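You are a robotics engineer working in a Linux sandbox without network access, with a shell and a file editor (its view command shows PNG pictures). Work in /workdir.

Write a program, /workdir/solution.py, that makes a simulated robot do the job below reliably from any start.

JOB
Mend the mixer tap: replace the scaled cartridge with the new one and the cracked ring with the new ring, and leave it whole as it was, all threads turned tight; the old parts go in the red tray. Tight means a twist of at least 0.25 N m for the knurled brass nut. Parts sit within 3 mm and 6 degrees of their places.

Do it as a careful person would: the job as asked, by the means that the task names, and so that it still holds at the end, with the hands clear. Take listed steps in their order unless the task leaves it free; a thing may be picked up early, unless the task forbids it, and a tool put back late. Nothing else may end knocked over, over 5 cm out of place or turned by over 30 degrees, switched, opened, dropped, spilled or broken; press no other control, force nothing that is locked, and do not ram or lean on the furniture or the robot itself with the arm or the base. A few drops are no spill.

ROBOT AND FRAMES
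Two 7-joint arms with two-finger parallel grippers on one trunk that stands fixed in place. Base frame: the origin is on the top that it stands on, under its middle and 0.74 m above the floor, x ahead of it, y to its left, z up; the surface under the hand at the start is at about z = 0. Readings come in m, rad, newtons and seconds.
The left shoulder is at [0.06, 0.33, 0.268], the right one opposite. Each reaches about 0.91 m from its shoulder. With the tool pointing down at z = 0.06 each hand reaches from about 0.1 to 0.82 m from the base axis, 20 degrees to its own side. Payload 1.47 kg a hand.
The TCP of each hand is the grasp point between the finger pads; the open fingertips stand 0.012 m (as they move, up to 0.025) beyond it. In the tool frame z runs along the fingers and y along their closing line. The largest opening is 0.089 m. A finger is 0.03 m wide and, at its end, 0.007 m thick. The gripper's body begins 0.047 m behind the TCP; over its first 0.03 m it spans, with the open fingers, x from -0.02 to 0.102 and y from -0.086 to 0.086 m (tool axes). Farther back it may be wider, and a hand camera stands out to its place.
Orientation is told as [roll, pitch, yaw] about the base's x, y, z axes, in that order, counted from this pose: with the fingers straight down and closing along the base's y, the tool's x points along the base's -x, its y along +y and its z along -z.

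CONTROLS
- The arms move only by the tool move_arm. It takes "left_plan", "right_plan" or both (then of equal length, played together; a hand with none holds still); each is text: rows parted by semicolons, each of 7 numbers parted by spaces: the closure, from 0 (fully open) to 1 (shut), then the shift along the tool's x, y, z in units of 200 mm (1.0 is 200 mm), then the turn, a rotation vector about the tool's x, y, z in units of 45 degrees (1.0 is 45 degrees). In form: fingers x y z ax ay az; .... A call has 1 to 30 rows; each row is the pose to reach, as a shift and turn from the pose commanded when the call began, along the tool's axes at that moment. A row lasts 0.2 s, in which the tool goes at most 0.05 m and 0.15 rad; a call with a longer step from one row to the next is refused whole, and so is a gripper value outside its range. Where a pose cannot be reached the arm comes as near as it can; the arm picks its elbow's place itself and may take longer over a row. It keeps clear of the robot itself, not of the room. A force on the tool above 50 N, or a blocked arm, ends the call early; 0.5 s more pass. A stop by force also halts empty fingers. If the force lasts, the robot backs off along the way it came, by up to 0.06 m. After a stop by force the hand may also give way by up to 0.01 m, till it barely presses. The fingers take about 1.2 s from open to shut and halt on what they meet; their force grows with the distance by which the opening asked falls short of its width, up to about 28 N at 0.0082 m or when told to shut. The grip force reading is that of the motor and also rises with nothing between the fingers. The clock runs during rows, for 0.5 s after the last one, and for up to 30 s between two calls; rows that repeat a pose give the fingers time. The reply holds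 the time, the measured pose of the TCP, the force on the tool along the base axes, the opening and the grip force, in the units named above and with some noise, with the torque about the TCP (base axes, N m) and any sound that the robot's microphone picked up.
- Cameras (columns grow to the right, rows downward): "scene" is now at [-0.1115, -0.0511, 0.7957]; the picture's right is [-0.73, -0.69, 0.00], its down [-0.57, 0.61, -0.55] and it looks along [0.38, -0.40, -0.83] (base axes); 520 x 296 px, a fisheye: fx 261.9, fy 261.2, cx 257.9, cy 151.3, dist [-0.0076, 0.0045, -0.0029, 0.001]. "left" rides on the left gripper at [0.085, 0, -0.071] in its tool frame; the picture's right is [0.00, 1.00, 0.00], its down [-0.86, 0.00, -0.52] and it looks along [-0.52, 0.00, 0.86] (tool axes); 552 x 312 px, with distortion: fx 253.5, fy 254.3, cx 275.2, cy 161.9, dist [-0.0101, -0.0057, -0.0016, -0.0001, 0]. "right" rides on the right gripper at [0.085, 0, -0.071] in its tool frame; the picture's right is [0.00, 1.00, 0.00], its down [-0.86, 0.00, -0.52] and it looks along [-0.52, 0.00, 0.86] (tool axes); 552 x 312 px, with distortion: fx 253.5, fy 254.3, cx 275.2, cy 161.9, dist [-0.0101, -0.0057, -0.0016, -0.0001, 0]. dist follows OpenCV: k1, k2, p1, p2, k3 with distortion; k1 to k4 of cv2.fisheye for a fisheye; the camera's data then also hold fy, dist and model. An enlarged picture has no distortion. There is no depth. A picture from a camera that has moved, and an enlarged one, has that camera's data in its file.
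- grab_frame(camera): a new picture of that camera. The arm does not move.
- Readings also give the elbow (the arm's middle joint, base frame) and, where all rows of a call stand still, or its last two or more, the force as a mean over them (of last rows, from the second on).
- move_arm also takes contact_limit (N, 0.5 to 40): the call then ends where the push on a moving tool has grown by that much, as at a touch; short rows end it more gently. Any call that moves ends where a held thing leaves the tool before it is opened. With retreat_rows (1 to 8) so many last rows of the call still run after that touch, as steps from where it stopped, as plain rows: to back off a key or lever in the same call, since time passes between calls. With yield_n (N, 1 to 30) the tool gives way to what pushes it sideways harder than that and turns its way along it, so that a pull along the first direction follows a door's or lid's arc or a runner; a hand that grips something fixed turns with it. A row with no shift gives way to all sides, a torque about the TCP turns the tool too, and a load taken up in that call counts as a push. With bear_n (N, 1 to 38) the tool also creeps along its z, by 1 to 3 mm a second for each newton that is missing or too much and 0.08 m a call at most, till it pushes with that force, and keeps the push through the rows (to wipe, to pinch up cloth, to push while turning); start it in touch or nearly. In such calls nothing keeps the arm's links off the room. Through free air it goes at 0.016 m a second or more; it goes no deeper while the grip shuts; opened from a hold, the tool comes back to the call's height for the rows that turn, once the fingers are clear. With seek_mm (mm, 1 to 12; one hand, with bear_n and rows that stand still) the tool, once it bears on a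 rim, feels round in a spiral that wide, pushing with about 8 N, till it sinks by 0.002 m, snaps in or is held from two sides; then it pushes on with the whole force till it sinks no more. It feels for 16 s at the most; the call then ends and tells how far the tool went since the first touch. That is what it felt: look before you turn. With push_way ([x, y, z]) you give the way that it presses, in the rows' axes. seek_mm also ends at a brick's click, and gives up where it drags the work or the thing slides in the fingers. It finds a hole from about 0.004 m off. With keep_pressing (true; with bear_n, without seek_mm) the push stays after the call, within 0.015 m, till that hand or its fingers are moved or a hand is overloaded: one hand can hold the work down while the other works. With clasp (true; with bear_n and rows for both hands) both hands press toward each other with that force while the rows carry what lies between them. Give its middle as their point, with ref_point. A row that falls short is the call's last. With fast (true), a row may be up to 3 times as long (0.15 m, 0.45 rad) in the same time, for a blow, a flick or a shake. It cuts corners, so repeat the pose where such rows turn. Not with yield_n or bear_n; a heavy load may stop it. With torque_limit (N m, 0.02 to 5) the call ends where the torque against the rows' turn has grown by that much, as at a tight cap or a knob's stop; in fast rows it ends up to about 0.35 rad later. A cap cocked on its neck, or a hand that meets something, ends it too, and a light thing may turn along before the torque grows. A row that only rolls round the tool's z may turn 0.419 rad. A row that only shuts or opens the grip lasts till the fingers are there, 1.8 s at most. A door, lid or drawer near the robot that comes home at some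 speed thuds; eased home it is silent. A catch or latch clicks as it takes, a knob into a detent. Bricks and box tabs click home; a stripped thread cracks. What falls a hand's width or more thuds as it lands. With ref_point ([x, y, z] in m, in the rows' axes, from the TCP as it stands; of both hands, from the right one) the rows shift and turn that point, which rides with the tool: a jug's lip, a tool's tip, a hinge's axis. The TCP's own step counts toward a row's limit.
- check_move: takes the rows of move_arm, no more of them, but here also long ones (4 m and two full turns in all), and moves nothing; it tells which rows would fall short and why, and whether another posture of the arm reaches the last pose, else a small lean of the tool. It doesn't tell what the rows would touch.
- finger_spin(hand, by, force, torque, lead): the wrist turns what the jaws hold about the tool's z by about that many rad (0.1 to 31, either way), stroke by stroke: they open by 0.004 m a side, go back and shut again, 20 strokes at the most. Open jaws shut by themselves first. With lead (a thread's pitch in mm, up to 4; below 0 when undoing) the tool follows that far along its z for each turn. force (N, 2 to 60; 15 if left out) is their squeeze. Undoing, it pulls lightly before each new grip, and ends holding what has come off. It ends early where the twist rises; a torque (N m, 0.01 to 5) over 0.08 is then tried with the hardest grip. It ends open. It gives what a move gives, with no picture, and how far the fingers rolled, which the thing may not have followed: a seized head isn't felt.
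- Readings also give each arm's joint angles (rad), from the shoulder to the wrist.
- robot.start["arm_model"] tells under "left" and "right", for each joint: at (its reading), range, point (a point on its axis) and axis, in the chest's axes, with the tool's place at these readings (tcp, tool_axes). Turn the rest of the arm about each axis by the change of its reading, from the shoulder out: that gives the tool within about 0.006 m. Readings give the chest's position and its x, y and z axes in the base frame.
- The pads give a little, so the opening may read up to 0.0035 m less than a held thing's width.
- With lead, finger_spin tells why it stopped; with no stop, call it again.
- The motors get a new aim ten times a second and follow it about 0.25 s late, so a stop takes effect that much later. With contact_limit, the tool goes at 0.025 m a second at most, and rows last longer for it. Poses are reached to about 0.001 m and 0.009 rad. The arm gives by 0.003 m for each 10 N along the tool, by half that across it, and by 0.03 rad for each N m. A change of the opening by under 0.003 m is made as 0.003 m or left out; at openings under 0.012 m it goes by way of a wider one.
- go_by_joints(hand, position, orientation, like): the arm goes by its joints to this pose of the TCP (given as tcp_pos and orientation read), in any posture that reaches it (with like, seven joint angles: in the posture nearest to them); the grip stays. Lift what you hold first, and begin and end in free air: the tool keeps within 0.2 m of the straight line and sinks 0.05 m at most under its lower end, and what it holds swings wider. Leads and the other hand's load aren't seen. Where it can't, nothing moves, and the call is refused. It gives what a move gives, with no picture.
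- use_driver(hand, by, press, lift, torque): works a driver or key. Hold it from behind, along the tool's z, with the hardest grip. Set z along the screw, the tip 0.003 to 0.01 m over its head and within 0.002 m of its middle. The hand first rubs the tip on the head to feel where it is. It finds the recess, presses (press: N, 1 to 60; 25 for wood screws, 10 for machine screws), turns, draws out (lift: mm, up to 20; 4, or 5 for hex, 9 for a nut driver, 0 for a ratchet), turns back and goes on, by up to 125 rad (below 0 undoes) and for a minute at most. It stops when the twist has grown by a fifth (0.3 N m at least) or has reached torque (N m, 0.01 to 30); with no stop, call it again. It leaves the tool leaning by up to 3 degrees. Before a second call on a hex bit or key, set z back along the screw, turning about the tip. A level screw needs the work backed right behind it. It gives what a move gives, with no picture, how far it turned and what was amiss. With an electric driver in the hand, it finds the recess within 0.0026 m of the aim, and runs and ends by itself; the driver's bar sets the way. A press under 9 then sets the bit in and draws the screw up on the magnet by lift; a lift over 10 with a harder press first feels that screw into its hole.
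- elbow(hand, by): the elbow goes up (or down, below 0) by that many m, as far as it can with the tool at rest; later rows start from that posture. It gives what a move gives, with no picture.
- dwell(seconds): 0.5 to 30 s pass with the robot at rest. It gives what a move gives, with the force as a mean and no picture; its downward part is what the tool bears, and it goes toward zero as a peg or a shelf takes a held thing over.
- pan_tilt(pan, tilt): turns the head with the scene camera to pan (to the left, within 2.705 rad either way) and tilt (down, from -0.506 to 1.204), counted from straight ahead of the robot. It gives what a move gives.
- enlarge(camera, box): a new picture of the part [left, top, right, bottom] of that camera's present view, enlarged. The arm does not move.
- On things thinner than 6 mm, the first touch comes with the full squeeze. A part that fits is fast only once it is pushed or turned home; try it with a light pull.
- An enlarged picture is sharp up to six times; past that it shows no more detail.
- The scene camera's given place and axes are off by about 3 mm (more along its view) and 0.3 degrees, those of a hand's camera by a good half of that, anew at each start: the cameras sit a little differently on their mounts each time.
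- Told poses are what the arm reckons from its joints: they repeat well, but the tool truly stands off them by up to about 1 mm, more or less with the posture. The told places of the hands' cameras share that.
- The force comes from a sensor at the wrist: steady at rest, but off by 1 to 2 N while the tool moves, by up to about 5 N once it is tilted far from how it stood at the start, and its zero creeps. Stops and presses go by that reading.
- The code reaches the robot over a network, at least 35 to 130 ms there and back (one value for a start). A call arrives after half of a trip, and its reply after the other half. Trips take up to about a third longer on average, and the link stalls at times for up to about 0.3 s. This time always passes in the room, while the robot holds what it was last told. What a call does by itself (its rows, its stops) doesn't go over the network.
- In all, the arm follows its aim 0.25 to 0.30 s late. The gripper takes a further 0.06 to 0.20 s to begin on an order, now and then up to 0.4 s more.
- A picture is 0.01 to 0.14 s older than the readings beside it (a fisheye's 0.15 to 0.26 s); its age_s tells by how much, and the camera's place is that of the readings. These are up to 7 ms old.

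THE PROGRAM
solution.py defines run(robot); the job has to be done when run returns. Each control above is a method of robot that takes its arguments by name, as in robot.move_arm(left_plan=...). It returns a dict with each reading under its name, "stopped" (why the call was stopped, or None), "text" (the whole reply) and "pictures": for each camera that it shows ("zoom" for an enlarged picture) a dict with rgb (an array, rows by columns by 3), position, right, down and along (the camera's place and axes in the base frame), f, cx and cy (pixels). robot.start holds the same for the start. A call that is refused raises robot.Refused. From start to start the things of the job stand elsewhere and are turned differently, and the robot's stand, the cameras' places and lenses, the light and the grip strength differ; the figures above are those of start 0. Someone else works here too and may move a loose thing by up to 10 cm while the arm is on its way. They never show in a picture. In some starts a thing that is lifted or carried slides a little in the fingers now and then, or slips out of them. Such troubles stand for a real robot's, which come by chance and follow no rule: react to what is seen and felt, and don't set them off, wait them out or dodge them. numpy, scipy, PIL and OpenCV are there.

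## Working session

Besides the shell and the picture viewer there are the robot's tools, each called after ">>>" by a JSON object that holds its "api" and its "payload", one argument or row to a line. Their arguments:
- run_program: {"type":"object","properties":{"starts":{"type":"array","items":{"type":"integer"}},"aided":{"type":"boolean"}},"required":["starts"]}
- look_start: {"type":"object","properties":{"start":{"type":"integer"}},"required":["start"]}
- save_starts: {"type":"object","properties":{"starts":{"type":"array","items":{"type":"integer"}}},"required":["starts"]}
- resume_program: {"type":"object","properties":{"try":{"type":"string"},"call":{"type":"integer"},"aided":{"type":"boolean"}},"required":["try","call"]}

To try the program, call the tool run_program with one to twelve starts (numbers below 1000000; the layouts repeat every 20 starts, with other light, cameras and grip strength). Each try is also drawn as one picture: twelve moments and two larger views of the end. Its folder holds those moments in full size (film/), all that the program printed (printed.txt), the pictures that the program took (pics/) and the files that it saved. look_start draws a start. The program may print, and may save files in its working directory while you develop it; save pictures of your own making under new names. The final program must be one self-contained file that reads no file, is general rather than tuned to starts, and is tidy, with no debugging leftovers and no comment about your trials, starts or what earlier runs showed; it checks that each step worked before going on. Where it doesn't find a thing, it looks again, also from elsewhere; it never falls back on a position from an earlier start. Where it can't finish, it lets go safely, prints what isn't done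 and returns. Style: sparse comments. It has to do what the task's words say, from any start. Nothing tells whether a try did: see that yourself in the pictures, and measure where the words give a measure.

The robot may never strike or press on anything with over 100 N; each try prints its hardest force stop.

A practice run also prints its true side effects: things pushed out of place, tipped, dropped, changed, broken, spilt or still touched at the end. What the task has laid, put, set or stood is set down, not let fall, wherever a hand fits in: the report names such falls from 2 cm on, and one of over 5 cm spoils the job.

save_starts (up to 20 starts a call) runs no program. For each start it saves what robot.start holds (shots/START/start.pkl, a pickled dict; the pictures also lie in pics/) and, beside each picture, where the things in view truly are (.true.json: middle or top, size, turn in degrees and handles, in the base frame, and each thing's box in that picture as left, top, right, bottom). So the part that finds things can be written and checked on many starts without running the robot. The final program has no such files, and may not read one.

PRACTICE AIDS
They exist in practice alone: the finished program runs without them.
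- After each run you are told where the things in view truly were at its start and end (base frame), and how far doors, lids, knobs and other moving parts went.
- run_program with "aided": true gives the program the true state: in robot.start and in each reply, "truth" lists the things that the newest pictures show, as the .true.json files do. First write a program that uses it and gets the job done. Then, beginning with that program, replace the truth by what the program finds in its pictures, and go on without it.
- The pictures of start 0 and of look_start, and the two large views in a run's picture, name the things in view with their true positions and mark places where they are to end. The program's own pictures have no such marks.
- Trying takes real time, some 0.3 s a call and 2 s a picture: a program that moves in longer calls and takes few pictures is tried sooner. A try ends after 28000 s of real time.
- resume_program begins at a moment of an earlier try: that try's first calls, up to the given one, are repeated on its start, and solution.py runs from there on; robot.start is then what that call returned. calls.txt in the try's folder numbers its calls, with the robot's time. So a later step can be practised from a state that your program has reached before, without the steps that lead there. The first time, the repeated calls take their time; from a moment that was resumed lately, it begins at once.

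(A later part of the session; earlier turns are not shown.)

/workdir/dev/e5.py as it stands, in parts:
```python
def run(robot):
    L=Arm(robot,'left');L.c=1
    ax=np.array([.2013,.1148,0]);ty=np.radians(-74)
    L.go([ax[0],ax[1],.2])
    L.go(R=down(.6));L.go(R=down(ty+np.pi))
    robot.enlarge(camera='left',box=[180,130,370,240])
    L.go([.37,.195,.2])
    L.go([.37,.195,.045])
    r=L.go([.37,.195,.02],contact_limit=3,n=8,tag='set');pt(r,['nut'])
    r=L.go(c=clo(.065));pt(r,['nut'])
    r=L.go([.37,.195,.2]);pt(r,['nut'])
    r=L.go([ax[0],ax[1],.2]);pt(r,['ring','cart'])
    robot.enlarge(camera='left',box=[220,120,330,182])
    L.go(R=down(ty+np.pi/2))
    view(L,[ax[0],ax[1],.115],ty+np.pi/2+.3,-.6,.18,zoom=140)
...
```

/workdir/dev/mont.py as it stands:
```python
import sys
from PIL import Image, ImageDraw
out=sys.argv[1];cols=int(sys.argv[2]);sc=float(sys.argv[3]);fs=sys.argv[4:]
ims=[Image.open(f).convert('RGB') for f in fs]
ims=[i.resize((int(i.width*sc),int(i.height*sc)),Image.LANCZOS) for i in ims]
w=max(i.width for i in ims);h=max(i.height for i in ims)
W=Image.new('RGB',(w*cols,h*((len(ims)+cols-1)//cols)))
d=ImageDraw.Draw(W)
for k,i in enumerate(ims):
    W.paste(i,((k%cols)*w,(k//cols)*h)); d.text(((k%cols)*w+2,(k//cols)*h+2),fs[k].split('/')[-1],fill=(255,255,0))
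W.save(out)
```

```bash
cd /workdir; cat > dev/base.py <<'E'
import numpy as np, cv2, pickle, time
from scipy.spatial.transform import Rotation as Rot
PI=np.pi
R0=np.diag([-1.,1.,-1.])
def ori2R(o): return Rot.from_euler('xyz',o).as_matrix()@R0
def R2ori(R): return Rot.from_matrix(R@R0).as_euler('xyz')
def rz(a): return Rot.from_euler('z',a).as_matrix()
def down(yaw,pitch=0,roll=0):
    return rz(yaw)@Rot.from_euler('xy',[roll,pitch]).as_matrix()@R0
def yaw_of(R): return np.arctan2(-R[0,1],R[1,1])
def wrap(a): return (a+PI)%(2*PI)-PI
def tip(gap): return .012+np.sqrt(.055**2-(.035465-(.0889-gap)/2)**2)-.042039
def clo(gap): return float(np.clip(1-gap/.0889,0,1))
def extra(r):
    return [l for l in r['text'].split('\n') if not l.startswith(('left_','right_','t:','chest','head')) and 'joints allow' not in l]
def show(r,h,tag=''):
    print(tag,'t',r['t'],h[0],r[h+'_tcp_pos'],r[h+'_orientation'],'F',r[h+'_contact_force'],'M',r[h+'_moment'],'gap',r[h+'_finger_gap'],r[h+'_finger_force'],[e[:90] for e in extra(r)] or '')
class Arm:
    def __init__(s,robot,h):
        s.r=robot;s.h=h;s.sync(robot.start);s.c=clo(robot.start[h+'_finger_gap']) if robot.start[h+'_finger_force']<5 else 1
        s.sh=np.array([.06,.33 if h=='left' else -.33]);s.sg=1 if h=='left' else -1
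    def sync(s,r):
        s.p=np.array(r[s.h+'_tcp_pos']);s.R=ori2R(r[s.h+'_orientation']);s.last=r
    def az(s,p): return np.arctan2(p[1]-s.sh[1],p[0]-s.sh[0])
    def turn_to(s,p,yaw):
        y=yaw_of(s.R);w0=PI+s.sg*s.last[s.h+'_joint angles'][6]
        w=w0+wrap(y-s.az(s.p)-w0)
        return ((yaw-s.az(p))%(2*PI)+s.az(p))-(w+s.az(s.p))
    def go(s,p=None,R=None,c=None,step=.045,n=1,tag='',near=False,**kw):
        p=s.p if p is None else np.array(p,float)
        turn=0
        if R is None: R=s.R
        else: turn=wrap(yaw_of(R)-yaw_of(s.R)) if near else s.turn_to(p,yaw_of(R))
        c=s.c if c is None else c
        lean=Rot.from_matrix(s.R.T@rz(-turn)@R).as_rotvec()
        n=int(max(n,np.ceil(np.linalg.norm(p-s.p)/step),np.ceil((abs(turn)+np.linalg.norm(lean))/.14)))
        P=[(s.p+(p-s.p)*k/n,rz(turn*k/n)@s.R@Rot.from_rotvec(lean*k/n).as_matrix()) for k in range(1,n+1)]
        for i in range(0,n,20):
            ch=P[i:i+20]
            rows=';'.join(' '.join('%.5f'%v for v in [c,*(s.R.T@(a-s.p)/.2),*(Rot.from_matrix(s.R.T@B).as_rotvec()/(PI/4))]) for a,B in ch)
            r=s.r.move_arm(**{s.h+'_plan':rows},**kw)
            s.c=c;s.p,s.R=ch[-1];s.last=r
            if tag: show(r,s.h,tag)
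            if 'out of reach' in r['text']:
                show(r,s.h,'FAIL');raise RuntimeError(r['text'])
            m=np.array(r[s.h+'_tcp_pos'])
            if r['stopped'] or kw.get('bear_n') or kw.get('yield_n'): s.sync(r);break
            if np.linalg.norm(r[s.h+'_contact_force'])<1.5:
                s.p=s.p+.4*(m-s.p)
                s.R=s.R@Rot.from_rotvec(.4*Rot.from_matrix(s.R.T@ori2R(r[s.h+'_orientation'])).as_rotvec()).as_matrix()
        return r
def truth(r):
    return {x['name']:x for x in r['truth']}
CAMP=np.array([.085,0,-.071]);CAMA=np.array([-.5189,0,.8548])
def view(A,tg,yaw,pitch,dist,up=.25,zoom=None):
    R=down(yaw,pitch)
    d=CAMA+up*np.array([.8548,0,.5189]);d/=np.linalg.norm(d)
    A.go(np.array(tg)-R@(CAMP+d*dist),R)
    if zoom: return zoomat(A,tg,zoom)
def zoomat(A,tg,w):
    r=A.last;h=A.h
    p=np.array(r[h+'_tcp_pos']);R=ori2R(r[h+'_orientation'])
    v=R.T@(np.array(tg)-p)-CAMP
    z=v@CAMA;u=275+253.5*v[1]/z;vv=162+254*(v@np.array([-.8548,0,-.5189]))/z
    hh=w*312/552
    u=np.clip(u,w/2,552-w/2);vv=np.clip(vv,hh/2,312-hh/2)
    return A.r.enlarge(camera=h,box=[int(u-w/2),int(vv-hh/2),int(u+w/2),int(vv+hh/2)])
def pt(r,names=None):
    for n,t in truth(r).items():
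        if names is None or any(k in n for k in names): print('   T',n,t.get('centre'),t['yaw'],t.get('tilt'),t.get('foot_top_z'))
E
python3 - <<'E'
s=open('/workdir/dev/e5.py').read()
s=s.replace("    L.go(R=down(.6));L.go(R=down(ty+np.pi))\n","    L.go(R=down(ty+np.pi))\n    r=robot.elbow(hand='left',by=.3);print(r['text']);L.last=r\n")
open('/workdir/dev/e5.py','w').write(s)
E
cat dev/base.py dev/e5.py > solution.py
```

```text
(no output)
```

>>> {"api": "resume_program", "payload": {
  "try": "007_start1",
  "call": 67,
  "aided": true
}}

```text
start 1: the program ran to its end; ended at 246 s after 52 calls; force stops 0; side effects: none; picture: runs/009_start1/film.png
truly, at the start (base frame, m): mixer tap body middle [0.219, 0.055, 0.054], turned -74.0 degrees; new cartridge middle [0.279, 0.34, 0.037], turned -82.0 degrees; new ring middle [0.291, 0.271, 0.008], turned -82.0 degrees; chrome cover middle [0.202, 0.114, 0.113], turned -74.0 degrees; chrome lever middle [0.212, 0.08, 0.147], turned -74.0 degrees; scrap tray top [0.266, -0.251, 0.004], turned -85.0 degrees; parts tray middle [0.286, 0.306, 0.006], turned -82.0 degrees; leaflet middle [0.514, 0.026, 0.133], turned -82.0 degrees; red tray middle [0.266, -0.251, 0.013], turned -85.0 degrees
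truly, at the end (base frame, m): mixer tap body middle [0.218, 0.055, 0.054], turned -74.0 degrees; new cartridge middle [0.279, 0.34, 0.037], turned -82.0 degrees; new ring middle [0.291, 0.271, 0.008], turned -82.0 degrees; knurled brass nut middle [0.371, 0.199, 0.013], turned -78.0 degrees; chrome cover middle [0.298, 0.196, 0.018], turned -74.0 degrees; chrome lever middle [0.338, 0.085, 0.014], turned -74.0 degrees; scaled cartridge middle [0.269, -0.19, 0.037], turned -74.0 degrees; cracked ring middle [0.27, -0.23, 0.008], turned -74.0 degrees; scrap tray top [0.266, -0.25, 0.004], turned -85.0 degrees; parts tray middle [0.286, 0.306, 0.006], turned -82.0 degrees; leaflet middle [0.52, 0.026, 0.133], turned -83.0 degrees; red tray middle [0.266, -0.25, 0.013], turned -85.0 degrees
8.0 
   T scaled cartridge [0.2, 0.115, 0.111] -74.0 0 [0.078, 0.144]
   T cracked ring [0.201, 0.114, 0.125] -74.0 0 [0.121, 0.129]
   T scaled cartridge [0.2, 0.115, 0.111] -74.0 0 [0.078, 0.144]
   T cracked ring [0.201, 0.115, 0.179] -74.0 0 [0.175, 0.183]
set t 214.6 l [0.2708, -0.2301, 0.0298] [-0.002, 0.0, 1.845] F [0.3, -0.7, 0.8] M [0.08, 0.04, 0.0] gap 0.034 28.1 ['stopped in row 6 (left hand): the force on the tool changed by as much as was asked; the c']
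   T cracked ring [0.27, -0.23, 0.008] -74.0 0 [0.004, 0.012]
   T cracked ring [0.27, -0.23, 0.008] -74.0 0 [0.004, 0.012]
grip t 222.0 l [0.2009, 0.1151, 0.153] [-0.004, 0.0, 1.847] F [1.9, 0.2, 0.1] M [0.09, -0.01, 0.01] gap 0.0092 27.7 
   T scaled cartridge [0.199, 0.114, 0.111] -74.0 1 [0.078, 0.144]
pull t 222.8 l [0.2008, 0.1151, 0.153] [-0.004, 0.0, 1.847] F [2.2, 0.0, -6.7] M [0.03, -0.1, 0.02] gap 0.0092 27.8 
   T mixer tap body [0.218, 0.055, 0.054] -74.0 0 [0.0, 0.107]
   T scaled cartridge [0.199, 0.114, 0.111] -74.0 1 [0.078, 0.144]
pull t 223.6 l [0.2006, 0.1151, 0.1538] [-0.005, -0.002, 1.847] F [2.6, -1.1, -13.5] M [0.05, -0.1, 0.01] gap 0.0092 27.8 
   T mixer tap body [0.218, 0.055, 0.054] -74.0 0 [0.0, 0.107]
   T scaled cartridge [0.199, 0.114, 0.112] -74.0 1 [0.079, 0.145]
pull t 224.4 l [0.2007, 0.115, 0.1565] [-0.005, -0.004, 1.847] F [1.7, 0.7, -13.7] M [0.09, -0.08, 0.0] gap 0.0092 27.4 
   T mixer tap body [0.218, 0.055, 0.054] -74.0 0 [0.0, 0.107]
   T scaled cartridge [0.199, 0.114, 0.115] -74.0 1 [0.081, 0.148]
pull t 225.3 l [0.2005, 0.1145, 0.1643] [-0.005, -0.002, 1.845] F [1.5, 0.9, -12.9] M [0.16, -0.09, 0.0] gap 0.0092 27.4 
   T mixer tap body [0.218, 0.055, 0.054] -74.0 0 [0.0, 0.107]
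   T scaled cartridge [0.199, 0.114, 0.123] -74.0 1 [0.089, 0.156]
pull t 226.1 l [0.2004, 0.1145, 0.1696] [-0.004, 0.0, 1.847] F [0.2, 0.1, -8.2] M [0.07, 0.05, 0.01] gap 0.0092 27.6 
   T mixer tap body [0.218, 0.055, 0.054] -74.0 0 [0.0, 0.107]
   T scaled cartridge [0.199, 0.114, 0.128] -74.0 1 [0.095, 0.161]
   T scaled cartridge [0.2, 0.114, 0.179] -74.0 1 [0.146, 0.212]
   T cracked ring [0.27, -0.23, 0.008] -74.0 0 [0.004, 0.012]
set t 233.0 l [0.2704, -0.1896, 0.0794] [-0.002, 0.0, 1.847] F [0.2, -0.6, 0.3] M [0.04, 0.02, 0.0] gap 0.0088 28.3 ['stopped in row 7 (left hand): the force on the tool changed by as much as was asked; the c']
   T scaled cartridge [0.268, -0.19, 0.037] -74.0 1 [0.004, 0.07]
   T scaled cartridge [0.269, -0.19, 0.037] -74.0 0 [0.004, 0.07]
```

```bash
cd /workdir/runs/009_start1; head -30 printed.txt | cut -c1-200 | grep -v "^right_\|^chest\|^head"; cd pics; python3 /workdir/dev/mont.py /workdir/pics/m.png 3 1 $(ls *zoom.png *left.png| tail -9)
```

```text
t: 182.6
left_tcp_pos: [0.2013, 0.1147, 0.2002]
left_orientation: [0.002, -0.002, 1.852]
left_contact_force: [0.1, -0.6, -0.9]
left_moment: [0.09, 0.02, 0.0]
left_finger_gap: 0.0455
left_finger_force: 27.0
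left_joint angles: [0.949, -0.752, 0.037, 2.749, 0.028, 1.148, -0.325]
left_elbow: [-0.036, 0.4611, 0.5178]
left hand out of reach, approached as far as the arm can: row 1
set t 188.5 l [0.3704, 0.1952, 0.04] [0.002, -0.002, 1.852] F [0.3, -0.3, -0.7] M [0.05, 0.05, -0.01] gap 0.0455 27.2 ['stopped in row 3 (left hand): the force on the tool changed by as much as was as
   T knurled brass nut [0.37, 0.195, 0.024] -78.0 0 [0.01, 0.037]
   T knurled brass nut [0.371, 0.199, 0.013] -78.0 0 [0.0, 0.026]
   T knurled brass nut [0.371, 0.199, 0.013] -78.0 0 [0.0, 0.026]
   T new cartridge [0.279, 0.34, 0.037] -82.0 0 [0.004, 0.07]
   T new ring [0.291, 0.271, 0.008] -82.0 0 [0.004, 0.012]
   T scaled cartridge [0.2, 0.115, 0.111] -74.0 0 [0.078, 0.144]
   T cracked ring [0.201, 0.115, 0.116] -74.0 0 [0.112, 0.12]
grip t 205.4 l [0.2015, 0.115, 0.1377] [0.001, -0.004, 1.845] F [0.5, -0.5, 0.3] M [0.1, 0.08, 0.0] gap 0.034 27.5 
```

View /workdir/pics/m.png

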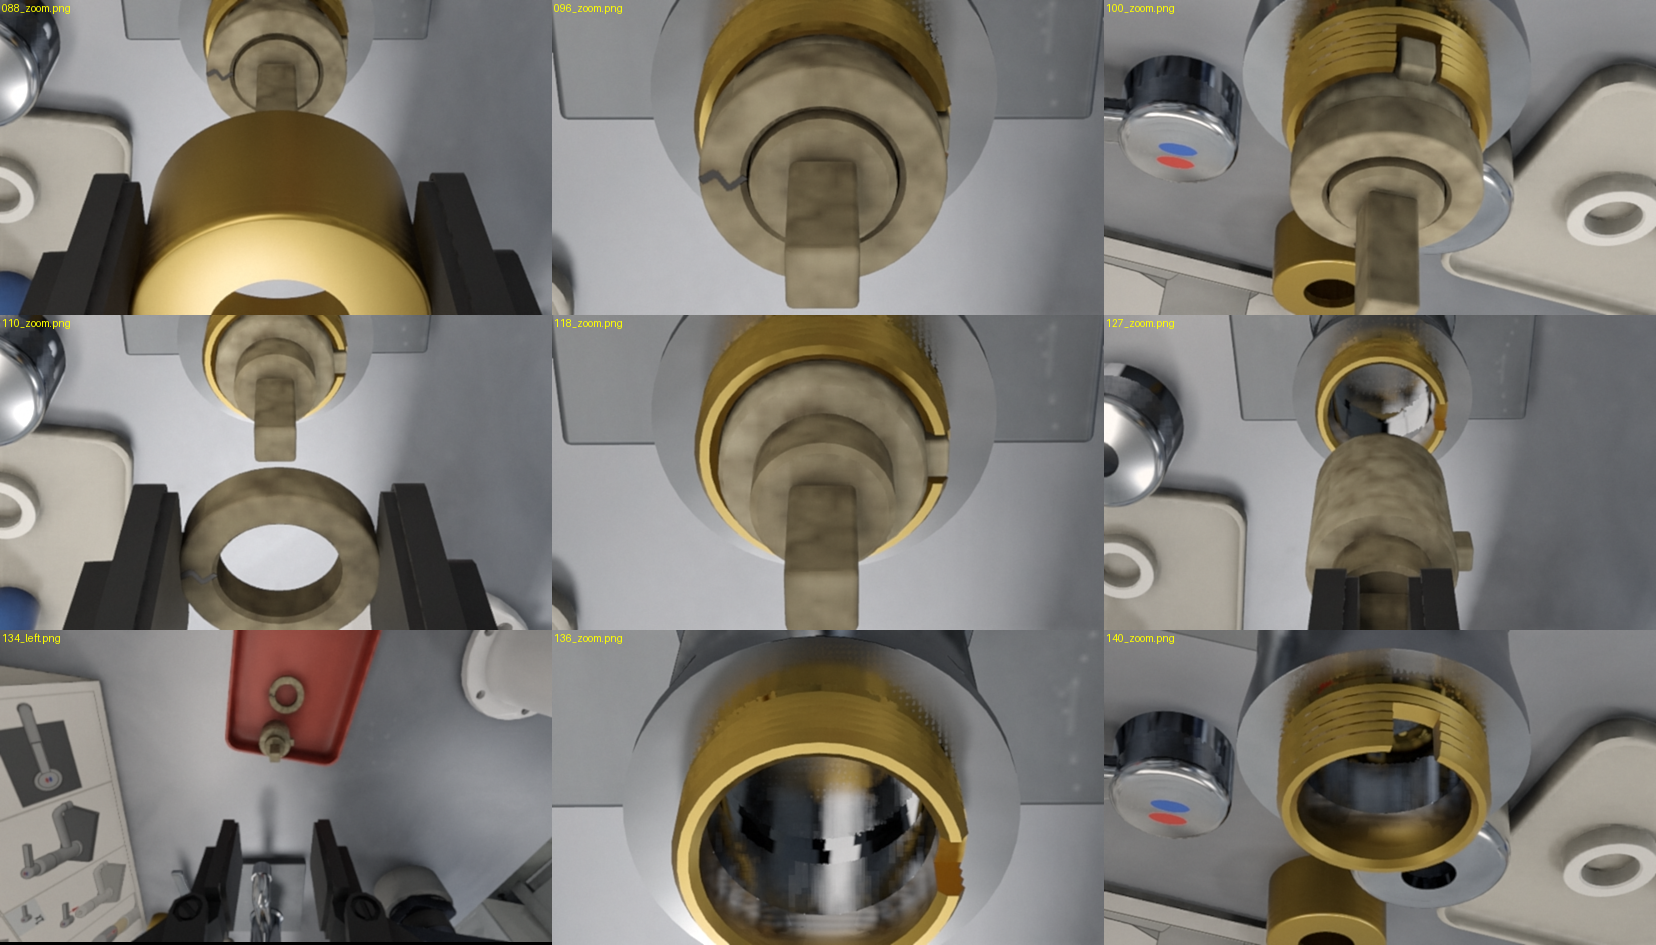

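```bash
cd /workdir; tail -1 runs/009_start1/calls.txt; cat > dev/e6.py <<'E'
def run(robot):
    L=Arm(robot,'left')
    ax=np.array([.2012,.1148,0]);ty=np.radians(-74)
    c=np.array([.2805,.3402,0]);cy=np.radians(-82)
    L.go([c[0],c[1],.2],down(cy+PI),c=clo(.035))
    L.go([c[0],c[1],.12]);zoomat(L,[c[0],c[1],.05],130)
    L.go([c[0],c[1],.05+.025+.002])
    r=L.go(c=1,tag='grip');pt(r,['new cart'])
    L.go([c[0],c[1],.22])
    r=L.go([ax[0],ax[1],.22],down(ty+PI));pt(r,['new cart'])
    robot.enlarge(camera='left',box=[200,130,350,215])
    for off in [(.0025,0),(.0015,0),(.001,0),(0,.001),(0,.0015),(0,0)]:
        a=ax+[off[0],off[1],0]
        r=L.go([a[0],a[1],.185],down(ty+PI));r=L.go([a[0],a[1],.185],tag='over')
        r=L.go([a[0],a[1],.16],contact_limit=4,n=12,tag='off %s'%(off,));pt(r,['new cart'])
    for k in range(12):
        r=L.go(L.p+[0,0,-.003],tag='push');pt(r,['new cart'])
        if r['left_contact_force'][2]>32: break
E
cat dev/base.py dev/e6.py > solution.py
```

```text
119 245.6 s move_arm
```

>>> {"api": "resume_program", "payload": {
  "try": "009_start1",
  "call": 119,
  "aided": true
}}

```text
start 1: the program ran to its end; ended at 278 s after 32 calls; force stops 0; side effects: mixer cartridge is still touched; picture: runs/010_start1/film.png
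truly, at the start (base frame, m): mixer tap body middle [0.219, 0.055, 0.054], turned -74.0 degrees; new cartridge middle [0.279, 0.34, 0.037], turned -82.0 degrees; new ring middle [0.291, 0.271, 0.008], turned -82.0 degrees; chrome cover middle [0.202, 0.114, 0.113], turned -74.0 degrees; chrome lever middle [0.212, 0.08, 0.147], turned -74.0 degrees; scrap tray top [0.266, -0.251, 0.004], turned -85.0 degrees; parts tray middle [0.286, 0.306, 0.006], turned -82.0 degrees; leaflet middle [0.514, 0.026, 0.133], turned -82.0 degrees; red tray middle [0.266, -0.251, 0.013], turned -85.0 degrees
truly, at the end (base frame, m): mixer tap body middle [0.216, 0.06, 0.054], turned -74.0 degrees; new cartridge middle [0.201, 0.111, 0.14], turned -74.0 degrees; new ring middle [0.291, 0.271, 0.008], turned -82.0 degrees; knurled brass nut middle [0.368, 0.197, 0.013], turned -75.0 degrees; chrome cover middle [0.3, 0.195, 0.018], turned -74.0 degrees; chrome lever middle [0.338, 0.085, 0.014], turned -74.0 degrees; scaled cartridge middle [0.271, -0.237, 0.037], turned -74.0 degrees; cracked ring middle [0.273, -0.236, 0.042], turned -87.0 degrees; scrap tray top [0.266, -0.251, 0.004], turned -85.0 degrees; parts tray middle [0.286, 0.306, 0.006], turned -82.0 degrees; leaflet middle [0.519, 0.026, 0.133], turned -83.0 degrees; red tray middle [0.266, -0.251, 0.013], turned -85.0 degrees
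, -0.5, 0.2] M [0.12, 0.03, 0.0] gap 0.0092 27.4 ['stopped in row 5 (left hand): the force on the tool changed by as much as was asked; the c']
   T new cartridge [0.201, 0.115, 0.14] -74.0 0 [0.107, 0.173]
over t 265.6 l [0.2014, 0.1159, 0.1847] [0.003, 0.004, 1.855] F [0.0, -0.3, -0.2] M [0.05, 0.0, -0.01] gap 0.0092 28.7 
off (0, 0.001) t 267.2 l [0.2011, 0.1156, 0.18] [0.002, 0.004, 1.855] F [-0.2, -0.6, 0.6] M [0.16, -0.02, 0.01] gap 0.0088 27.5 ['stopped in row 5 (left hand): the force on the tool changed by as much as was asked; the c']
   T new cartridge [0.199, 0.115, 0.14] -74.0 0 [0.107, 0.173]
over t 268.8 l [0.2006, 0.1165, 0.1848] [-0.007, -0.006, 1.846] F [0.0, -0.9, -0.4] M [0.14, 0.0, 0.01] gap 0.0088 28.0 
off (0, 0.0015) t 270.3 l [0.2017, 0.1162, 0.1801] [-0.007, -0.006, 1.846] F [0.2, -0.6, 0.7] M [0.1, 0.06, 0.0] gap 0.0088 28.2 ['stopped in row 5 (left hand): the force on the tool changed by as much as was asked; the c']
   T new cartridge [0.2, 0.116, 0.14] -74.0 1 [0.107, 0.173]
over t 271.9 l [0.2011, 0.1149, 0.1852] [0.003, 0.002, 1.855] F [0.4, -0.5, 0.0] M [0.07, 0.06, 0.0] gap 0.0088 27.8 
off (0, 0) t 273.5 l [0.2011, 0.1149, 0.1801] [0.003, 0.002, 1.855] F [-0.2, -0.4, 0.8] M [0.14, -0.03, 0.0] gap 0.0088 28.1 ['stopped in row 5 (left hand): the force on the tool changed by as much as was asked; the c']
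   T new cartridge [0.199, 0.115, 0.14] -74.0 0 [0.107, 0.173]
push t 274.3 l [0.2013, 0.1144, 0.1801] [0.002, 0.002, 1.855] F [-1.7, 1.3, 6.8] M [0.22, 0.0, 0.02] gap 0.0088 27.7 
   T new cartridge [0.199, 0.114, 0.14] -74.0 0 [0.107, 0.173]
push t 275.1 l [0.2014, 0.1138, 0.1799] [0.002, -0.004, 1.857] F [-4.1, 4.1, 14.2] M [0.42, 0.1, 0.05] gap 0.0088 28.1 
   T new cartridge [0.199, 0.114, 0.14] -74.0 0 [0.107, 0.173]
push t 275.9 l [0.2022, 0.1133, 0.1799] [0.0, 0.004, 1.855] F [-3.9, 3.0, 18.4] M [0.38, 0.09, 0.02] gap 0.0092 28.4 
   T new cartridge [0.2, 0.113, 0.14] -74.0 0 [0.107, 0.173]
push t 276.7 l [0.2024, 0.113, 0.1799] [0.0, 0.004, 1.855] F [-4.4, 5.4, 24.5] M [0.4, 0.13, 0.02] gap 0.0092 27.6 
   T new cartridge [0.2, 0.113, 0.14] -74.0 0 [0.107, 0.173]
push t 277.4 l [0.203, 0.1121, 0.18] [0.0, 0.007, 1.856] F [-5.4, 7.2, 30.6] M [0.42, 0.19, 0.01] gap 0.0088 27.4 
   T new cartridge [0.2, 0.112, 0.14] -74.0 1 [0.107, 0.174]
push t 278.2 l [0.2032, 0.1106, 0.1798] [-0.003, 0.014, 1.853] F [-5.4, 6.7, 34.2] M [0.35, 0.14, 0.01] gap 0.0088 28.0 
   T new cartridge [0.201, 0.111, 0.14] -74.0 2 [0.107, 0.174]
```

```bash
cd /workdir/runs/010_start1; cat printed.txt | cut -c1-175
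```

```text
grip t 251.3 l [0.28, 0.3401, 0.0773] [-0.007, -0.005, 1.707] F [0.0, -0.8, 0.1] M [0.12, 0.0, 0.0] gap 0.0092 27.6 
   T new cartridge [0.279, 0.34, 0.037] -82.0 1 [0.004, 0.07]
   T new cartridge [0.2, 0.114, 0.18] -74.0 0 [0.147, 0.213]
over t 256.2 l [0.2036, 0.1148, 0.1844] [0.0, -0.003, 1.855] F [0.1, -0.5, -0.3] M [0.09, 0.02, -0.01] gap 0.0092 27.7 
off (0.0025, 0) t 257.7 l [0.2038, 0.1147, 0.1799] [0.0, -0.003, 1.855] F [-0.3, -0.2, 0.8] M [0.1, -0.02, 0.0] gap 0.0092 28.2 ['stopped in row 5 (left hand): the force on th
   T new cartridge [0.202, 0.115, 0.14] -74.0 0 [0.107, 0.173]
over t 259.3 l [0.2026, 0.1151, 0.1852] [0.002, 0.005, 1.847] F [0.0, -0.3, -0.2] M [0.05, 0.0, 0.0] gap 0.0092 27.7 
off (0.0015, 0) t 260.9 l [0.2027, 0.1149, 0.1799] [0.002, 0.005, 1.847] F [-0.1, 0.0, 0.4] M [0.07, 0.01, -0.01] gap 0.0092 28.3 ['stopped in row 5 (left hand): the force on 
   T new cartridge [0.201, 0.115, 0.14] -74.0 1 [0.107, 0.173]
over t 262.4 l [0.2024, 0.1149, 0.1851] [0.0, -0.003, 1.847] F [-0.2, -1.0, -0.3] M [0.16, -0.03, 0.0] gap 0.0092 28.1 
off (0.001, 0) t 264.0 l [0.2026, 0.1147, 0.1798] [0.0, -0.003, 1.847] F [0.0, -0.5, 0.2] M [0.12, 0.03, 0.0] gap 0.0092 27.4 ['stopped in row 5 (left hand): the force on the 
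   T new cartridge [0.201, 0.115, 0.14] -74.0 0 [0.107, 0.173]
over t 265.6 l [0.2014, 0.1159, 0.1847] [0.003, 0.004, 1.855] F [0.0, -0.3, -0.2] M [0.05, 0.0, -0.01] gap 0.0092 28.7 
off (0, 0.001) t 267.2 l [0.2011, 0.1156, 0.18] [0.002, 0.004, 1.855] F [-0.2, -0.6, 0.6] M [0.16, -0.02, 0.01] gap 0.0088 27.5 ['stopped in row 5 (left hand): the force on th
   T new cartridge [0.199, 0.115, 0.14] -74.0 0 [0.107, 0.173]
over t 268.8 l [0.2006, 0.1165, 0.1848] [-0.007, -0.006, 1.846] F [0.0, -0.9, -0.4] M [0.14, 0.0, 0.01] gap 0.0088 28.0 
off (0, 0.0015) t 270.3 l [0.2017, 0.1162, 0.1801] [-0.007, -0.006, 1.846] F [0.2, -0.6, 0.7] M [0.1, 0.06, 0.0] gap 0.0088 28.2 ['stopped in row 5 (left hand): the force on t
   T new cartridge [0.2, 0.116, 0.14] -74.0 1 [0.107, 0.173]
over t 271.9 l [0.2011, 0.1149, 0.1852] [0.003, 0.002, 1.855] F [0.4, -0.5, 0.0] M [0.07, 0.06, 0.0] gap 0.0088 27.8 
off (0, 0) t 273.5 l [0.2011, 0.1149, 0.1801] [0.003, 0.002, 1.855] F [-0.2, -0.4, 0.8] M [0.14, -0.03, 0.0] gap 0.0088 28.1 ['stopped in row 5 (left hand): the force on the t
   T new cartridge [0.199, 0.115, 0.14] -74.0 0 [0.107, 0.173]
push t 274.3 l [0.2013, 0.1144, 0.1801] [0.002, 0.002, 1.855] F [-1.7, 1.3, 6.8] M [0.22, 0.0, 0.02] gap 0.0088 27.7 
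   T new cartridge [0.199, 0.114, 0.14] -74.0 0 [0.107, 0.173]
push t 275.1 l [0.2014, 0.1138, 0.1799] [0.002, -0.004, 1.857] F [-4.1, 4.1, 14.2] M [0.42, 0.1, 0.05] gap 0.0088 28.1 
   T new cartridge [0.199, 0.114, 0.14] -74.0 0 [0.107, 0.173]
push t 275.9 l [0.2022, 0.1133, 0.1799] [0.0, 0.004, 1.855] F [-3.9, 3.0, 18.4] M [0.38, 0.09, 0.02] gap 0.0092 28.4 
   T new cartridge [0.2, 0.113, 0.14] -74.0 0 [0.107, 0.173]
push t 276.7 l [0.2024, 0.113, 0.1799] [0.0, 0.004, 1.855] F [-4.4, 5.4, 24.5] M [0.4, 0.13, 0.02] gap 0.0092 27.6 
   T new cartridge [0.2, 0.113, 0.14] -74.0 0 [0.107, 0.173]
push t 277.4 l [0.203, 0.1121, 0.18] [0.0, 0.007, 1.856] F [-5.4, 7.2, 30.6] M [0.42, 0.19, 0.01] gap 0.0088 27.4 
   T new cartridge [0.2, 0.112, 0.14] -74.0 1 [0.107, 0.174]
push t 278.2 l [0.2032, 0.1106, 0.1798] [-0.003, 0.014, 1.853] F [-5.4, 6.7, 34.2] M [0.35, 0.14, 0.01] gap 0.0088 28.0 
   T new cartridge [0.201, 0.111, 0.14] -74.0 2 [0.107, 0.174]
```

```bash
cd /workdir; cat > dev/plan.py <<'E'
def unit(a): return np.array([np.cos(a),np.sin(a)])
def boxdist(P,b):
    c,yaw,h=b[0],b[1],b[2]
    d=np.abs((P-c)@np.array([unit(yaw),unit(yaw+PI/2)]).T)-h
    return np.linalg.norm(np.maximum(d,0),axis=-1)+np.minimum(d.max(-1),0)
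def hand_discs(gap,z):
    f=gap/2+.014
    return [(0,f,.02,z-.025),(0,-f,.02,z-.025),(0,.05,.04,z+.03),(0,-.05,.04,z+.03),(-.07,0,.038,z+.04),(0,0,.075,z+.1)]
def clearance(P,yaw,discs,obs):
    best=np.full(len(P),.06)
    for a,b,r,z in discs:
        Q=P+a*unit(yaw)+b*unit(yaw+PI/2)
        for o in obs:
            if o[3]>z-.008: best=np.minimum(best,boxdist(Q,o)-r)
    return best
def obstacles(T,skip=()):
    o=[(np.array([.06,.33]),0,np.array([.075,.075]),.4),(np.array([.06,-.33]),0,np.array([.075,.075]),.4),(np.array([-.07,0]),0,np.array([.12,.08]),.8)]
    for n,t in T.items():
        if 'centre' not in t or n in skip or 'yaw' not in t: continue
        c=np.array(t['centre'][:2]);y=np.radians(t['yaw']);h=np.array(t['size'][:2])/2
        if n=='leaflet':
            for z in np.arange(0,.27,.03):
                o.append((c+unit(y+PI/2)*z/4,y,h-[0,z/4],z+.03))
        elif n=='mixer tap body':
            a=c-.062*unit(y)
            o+=[(a+.04*unit(y),y,np.array([.085,.06]),.012),(a,y,np.array([.028,.028]),.161),(a+.085*unit(y),y,np.array([.085,.014]),.085)]
        else: o.append((c,y,h,t['foot_top_z'][1]))
    return o
def wmargin(A,P,yaw):
    P=np.atleast_2d(P)
    return np.abs(wrap(yaw-np.arctan2(P[:,1]-A.sh[1],P[:,0]-A.sh[0])))
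def find_spot(A,T,name,gap,z,ax,extra_discs,yaws):
    X,Y=np.meshgrid(np.arange(.1,.55,.01),np.arange(-.6,.5,.01));P=np.c_[X.ravel(),Y.ravel()]
    d=np.linalg.norm(P-A.sh,axis=1);P=P[(d>.27)&(d<.58)]
    obs=obstacles(T,[name]);best=None
    for y in yaws:
        c=clearance(P,y,hand_discs(gap,z)+extra_discs,obs)
        s=np.minimum(c,.035)-.03*np.linalg.norm(P-ax[:2],axis=1)-.001*abs(wrap(y-yaws[0]))-(wmargin(A,P,y)<.7)
        k=s.argmax()
        if best is None or s[k]>best[0]: best=(s[k],P[k],y,c[k])
    print('spot',name,best)
    return best[1],best[2]
def best_yaw(A,T,p,gap,z,yaws,skip):
    obs=obstacles(T,skip);P=np.array([p[:2]])
    sc=[min(clearance(P,y,hand_discs(gap,z),obs)[0],.03)+.01*min(wmargin(A,P,y)[0],1.2)-(wmargin(A,P,y)[0]<.35) for y in yaws]
    return yaws[int(np.argmax(sc))]
class Spy:
    def __init__(s,robot):
        s._r=robot;s.start=robot.start;s.Refused=robot.Refused;s.T={};s.data=[];s.tag='start';s.n=0;s.last=robot.start;s.note(robot.start,'start');s.held=None
    def note(s,r,call):
        if 't' in r: s.last=r
        if 'truth' in r:
            for n,t in truth(r).items():
                if n in s.T and 'centre' in t and n!=getattr(s,'held',None):
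                    d=np.linalg.norm(np.array(t['centre'])-s.T[n]['centre'])
                    if d>.0025: print('  MOVED',s.tag,s.n,n,s.T[n]['centre'],s.T[n].get('yaw'),'->',t['centre'],t.get('yaw'),t.get('tilt'))
                s.T[n]=t
        for k,p in r.get('pictures',{}).items():
            q=dict(p);q['rgb']=cv2.imencode('.png',p['rgb'])[1]
            s.data.append(dict(tag=s.tag,cam=k,pic=q,n=s.n,truth=dict(s.T),read={a:b for a,b in s.last.items() if a not in('pictures','truth','text','arm_model')}))
    def __getattr__(s,name):
        def f(**kw):
            r=getattr(s._r,name)(**kw);s.n+=1;s.note(r,name);return r
        return f
    def save(s): pickle.dump(s.data,open('data.pkl','wb'))
E
cat > dev/e7.py <<'E'
def run(robot):
    S=Spy(robot);t0=time.time()
    try: job(S)
    finally: S.save();print('real',time.time()-t0)
def job(S):
    L=Arm(S,'left');Rr=Arm(S,'right');T=S.T
    L.go([.336,.17,.415],down(0,.545))
    Rr.go([.336,-.2 if Rr.p[1]>-.33 else -.46,.415],down(0,.545))
    S.tag='survey';S.grab_frame(camera='left');S.grab_frame(camera='right')
    def axis():
        for n in ['chrome cover','knurled brass nut','cracked ring']:
            if n in T and T[n]['centre'][2]>.1 and n!=S.held and abs(T[n]['centre'][2]-.113)<.006: return np.array(T[n]['centre'][:2]),np.radians(T['mixer tap body']['yaw'])
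        t=T['mixer tap body'];y=np.radians(t['yaw']);return np.array(t['centre'][:2])-.062*unit(y),y
    ax,ty=axis()
    A,B=(L,Rr) if ax[1]>-.04 else (Rr,L)
    pb=np.array([.3,.52*B.sg,.42]);B.go(pb,down(yaw_of(B.R)+B.az(pb)-B.az(B.p)))
    def Z(tag,tg,w): S.tag=tag;zoomat(A,tg,w)
    def inhand(tag,name):
        S.tag=tag;r=S.enlarge(camera=A.h,box=[165,160,385,284]);t=T[name]
        R=ori2R(A.last[A.h+'_orientation'])
        print('  inhand',tag,name,np.round(R.T@(np.array(t['centre'])-A.last[A.h+'_tcp_pos'])*1000,1),'dyaw',round(np.degrees(wrap(np.radians(t['yaw'])-yaw_of(R)))),'tilt',t['tilt'],'gap',A.last[A.h+'_finger_gap'])
    def pull(name,n=14):
        z0=A.last[A.h+'_tcp_pos'][2];F=[]
        for k in range(n):
            r=A.go(A.p+[0,0,.002]);F.append((r[A.h+'_contact_force'][2],round((r[A.h+'_tcp_pos'][2]-z0)*1000,1),T['mixer tap body']['tilt']))
            if F[-1][1]>3 and F[-1][0]>-2.5: break
        print('  pull',name,F)
    def setdown(name,p,yaw,z,gap):
        A.go([*ax,.215]);inhand('held0',name)
        A.go([*p,.215],down(yaw));A.go([*p,z+.012]);inhand('held1',name)
        r=A.go([*p,z-.006],contact_limit=3,n=6);print('  set',name,z,r[A.h+'_tcp_pos'][2],T[name]['foot_top_z'],T[name]['tilt'])
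        A.go(c=clo(gap));S.held=None
        A.go([*p,.12]);Z('parked '+name,T[name]['centre'],150)
        A.go([*p,.215])
    # calibration views
    az=A.az(ax)
    A.go([*ax,.3],down(az+.6 if wrap(yaw_of(A.R)-A.az(A.p))>0 else az-.6))
    S.tag='hover';S.grab_frame(camera=A.h);Z('dots',[*ax,.161],110)
    for w,z in [(.6,.215),(2.2,.215),(3.8,.215),(5.4,.215),(3.8,.3)]:
        A.go([*ax,z],down(az+w));Z('dots',[*ax,.161],130)
    gy=best_yaw(A,T,ax,.06,.16,[ty,ty+PI],['chrome lever','chrome cover','mixer tap body']);flip=abs(wrap(gy-ty))>1
    A.go([*ax,.215],down(gy),c=clo(.06));A.go([*ax,.161]);A.go(c=1);S.held='chrome lever';inhand('grip','chrome lever')
    pull('lever')
    Y=[gy+k*PI/6 for k in [0,1,-1,2,-2,3,-3,4,-4,5,-5,6]]
    sg=-1 if flip else 1
    p,y=find_spot(A,T,'chrome lever',.06,.028,ax,[(0,0,.02,0),(sg*.04,0,.015,.005),(sg*.075,0,.015,.005)],Y)
    setdown('chrome lever',p,y,.028,.06)
    A.go([*ax,.2],down(gy),c=clo(.075));Z('cover on',[*ax,.135],130);ax,ty=axis()
    A.go([*ax,.127]);A.go(c=1);S.held='chrome cover';inhand('grip','chrome cover');pull('cover')
    p,y=find_spot(A,T,'chrome cover',.075,.032,ax,[(0,0,.027,0)],Y)
    setdown('chrome cover',p,y,.032,.075)
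    A.go([*ax,.19],down(gy),c=clo(.062));Z('nut on',[*ax,.128],120);ax,ty=axis()
    A.go([*ax,.19],down(az+.6));A.go([*ax,.126]);S.held='knurled brass nut'
    for k in range(3):
        r=S.finger_spin(hand=A.h,by=-30,lead=-2,force=25);show(r,A.h,'spin');pt(r,['nut','body']);A.sync(r)
        if r['stopped']: break
    A.c=1;inhand('grip','knurled brass nut')
    A.go([*A.p[:2],.215])
    p,y=find_spot(A,T,'knurled brass nut',.066,.028,ax,[(0,0,.023,0)],Y)
    setdown('knurled brass nut',p,y,.029,.066)
    A.go([*ax,.18],down(gy),c=clo(.05));Z('ring on',[*ax,.125],100);ax,ty=axis()
    A.go([*ax,.1135+tip(.034)]);A.go(c=1);S.held='cracked ring';inhand('grip','cracked ring');pull('ring')
    tr=T['red tray'];c=np.array(tr['centre'][:2]);u=unit(np.radians(tr['yaw']));u=u*np.sign(u@(c-A.sh))
    yy=np.radians(tr['yaw'])
    p=c+.015*u;setdown('cracked ring',p,best_yaw(A,T,p,.05,.03,[yy+PI/2,yy-PI/2],['red tray']),.0295,.046)
    A.go([*ax,.18],down(gy),c=clo(.03));Z('stem',[*ax,.125],100);ax,ty=axis()
    A.go([*ax,.149]);A.go(c=1);S.held='scaled cartridge';inhand('grip','scaled cartridge');pull('cartridge',25)
    p=c-.035*u;setdown('scaled cartridge',p,best_yaw(A,T,p,.03,.07,[yy,yy+PI],['red tray']),.075,.03)
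    for y in [gy,gy+PI/2,gy+PI]:
        if wmargin(A,ax,y)[0]>.3:
            A.go([*ax,.16],down(y),c=clo(.05));Z('collar',[*ax,.105],95)
    A.go([*ax,.215])
    for n in ['new cartridge','new ring']:
        t=T[n];y=np.radians(t['yaw']);y=best_yaw(A,T,t['centre'],.03,.07,[y,y+PI],[n,'parts tray'])
        A.go([*t['centre'][:2],.215],down(y));S.tag='over '+n;S.grab_frame(camera=A.h)
        t=T[n];A.go([*t['centre'][:2],.12]);Z('near '+n,t['centre'],130);A.go([*t['centre'][:2],.215])
E
cat dev/base.py dev/plan.py dev/e7.py > solution.py
```

```text
(no output)
```

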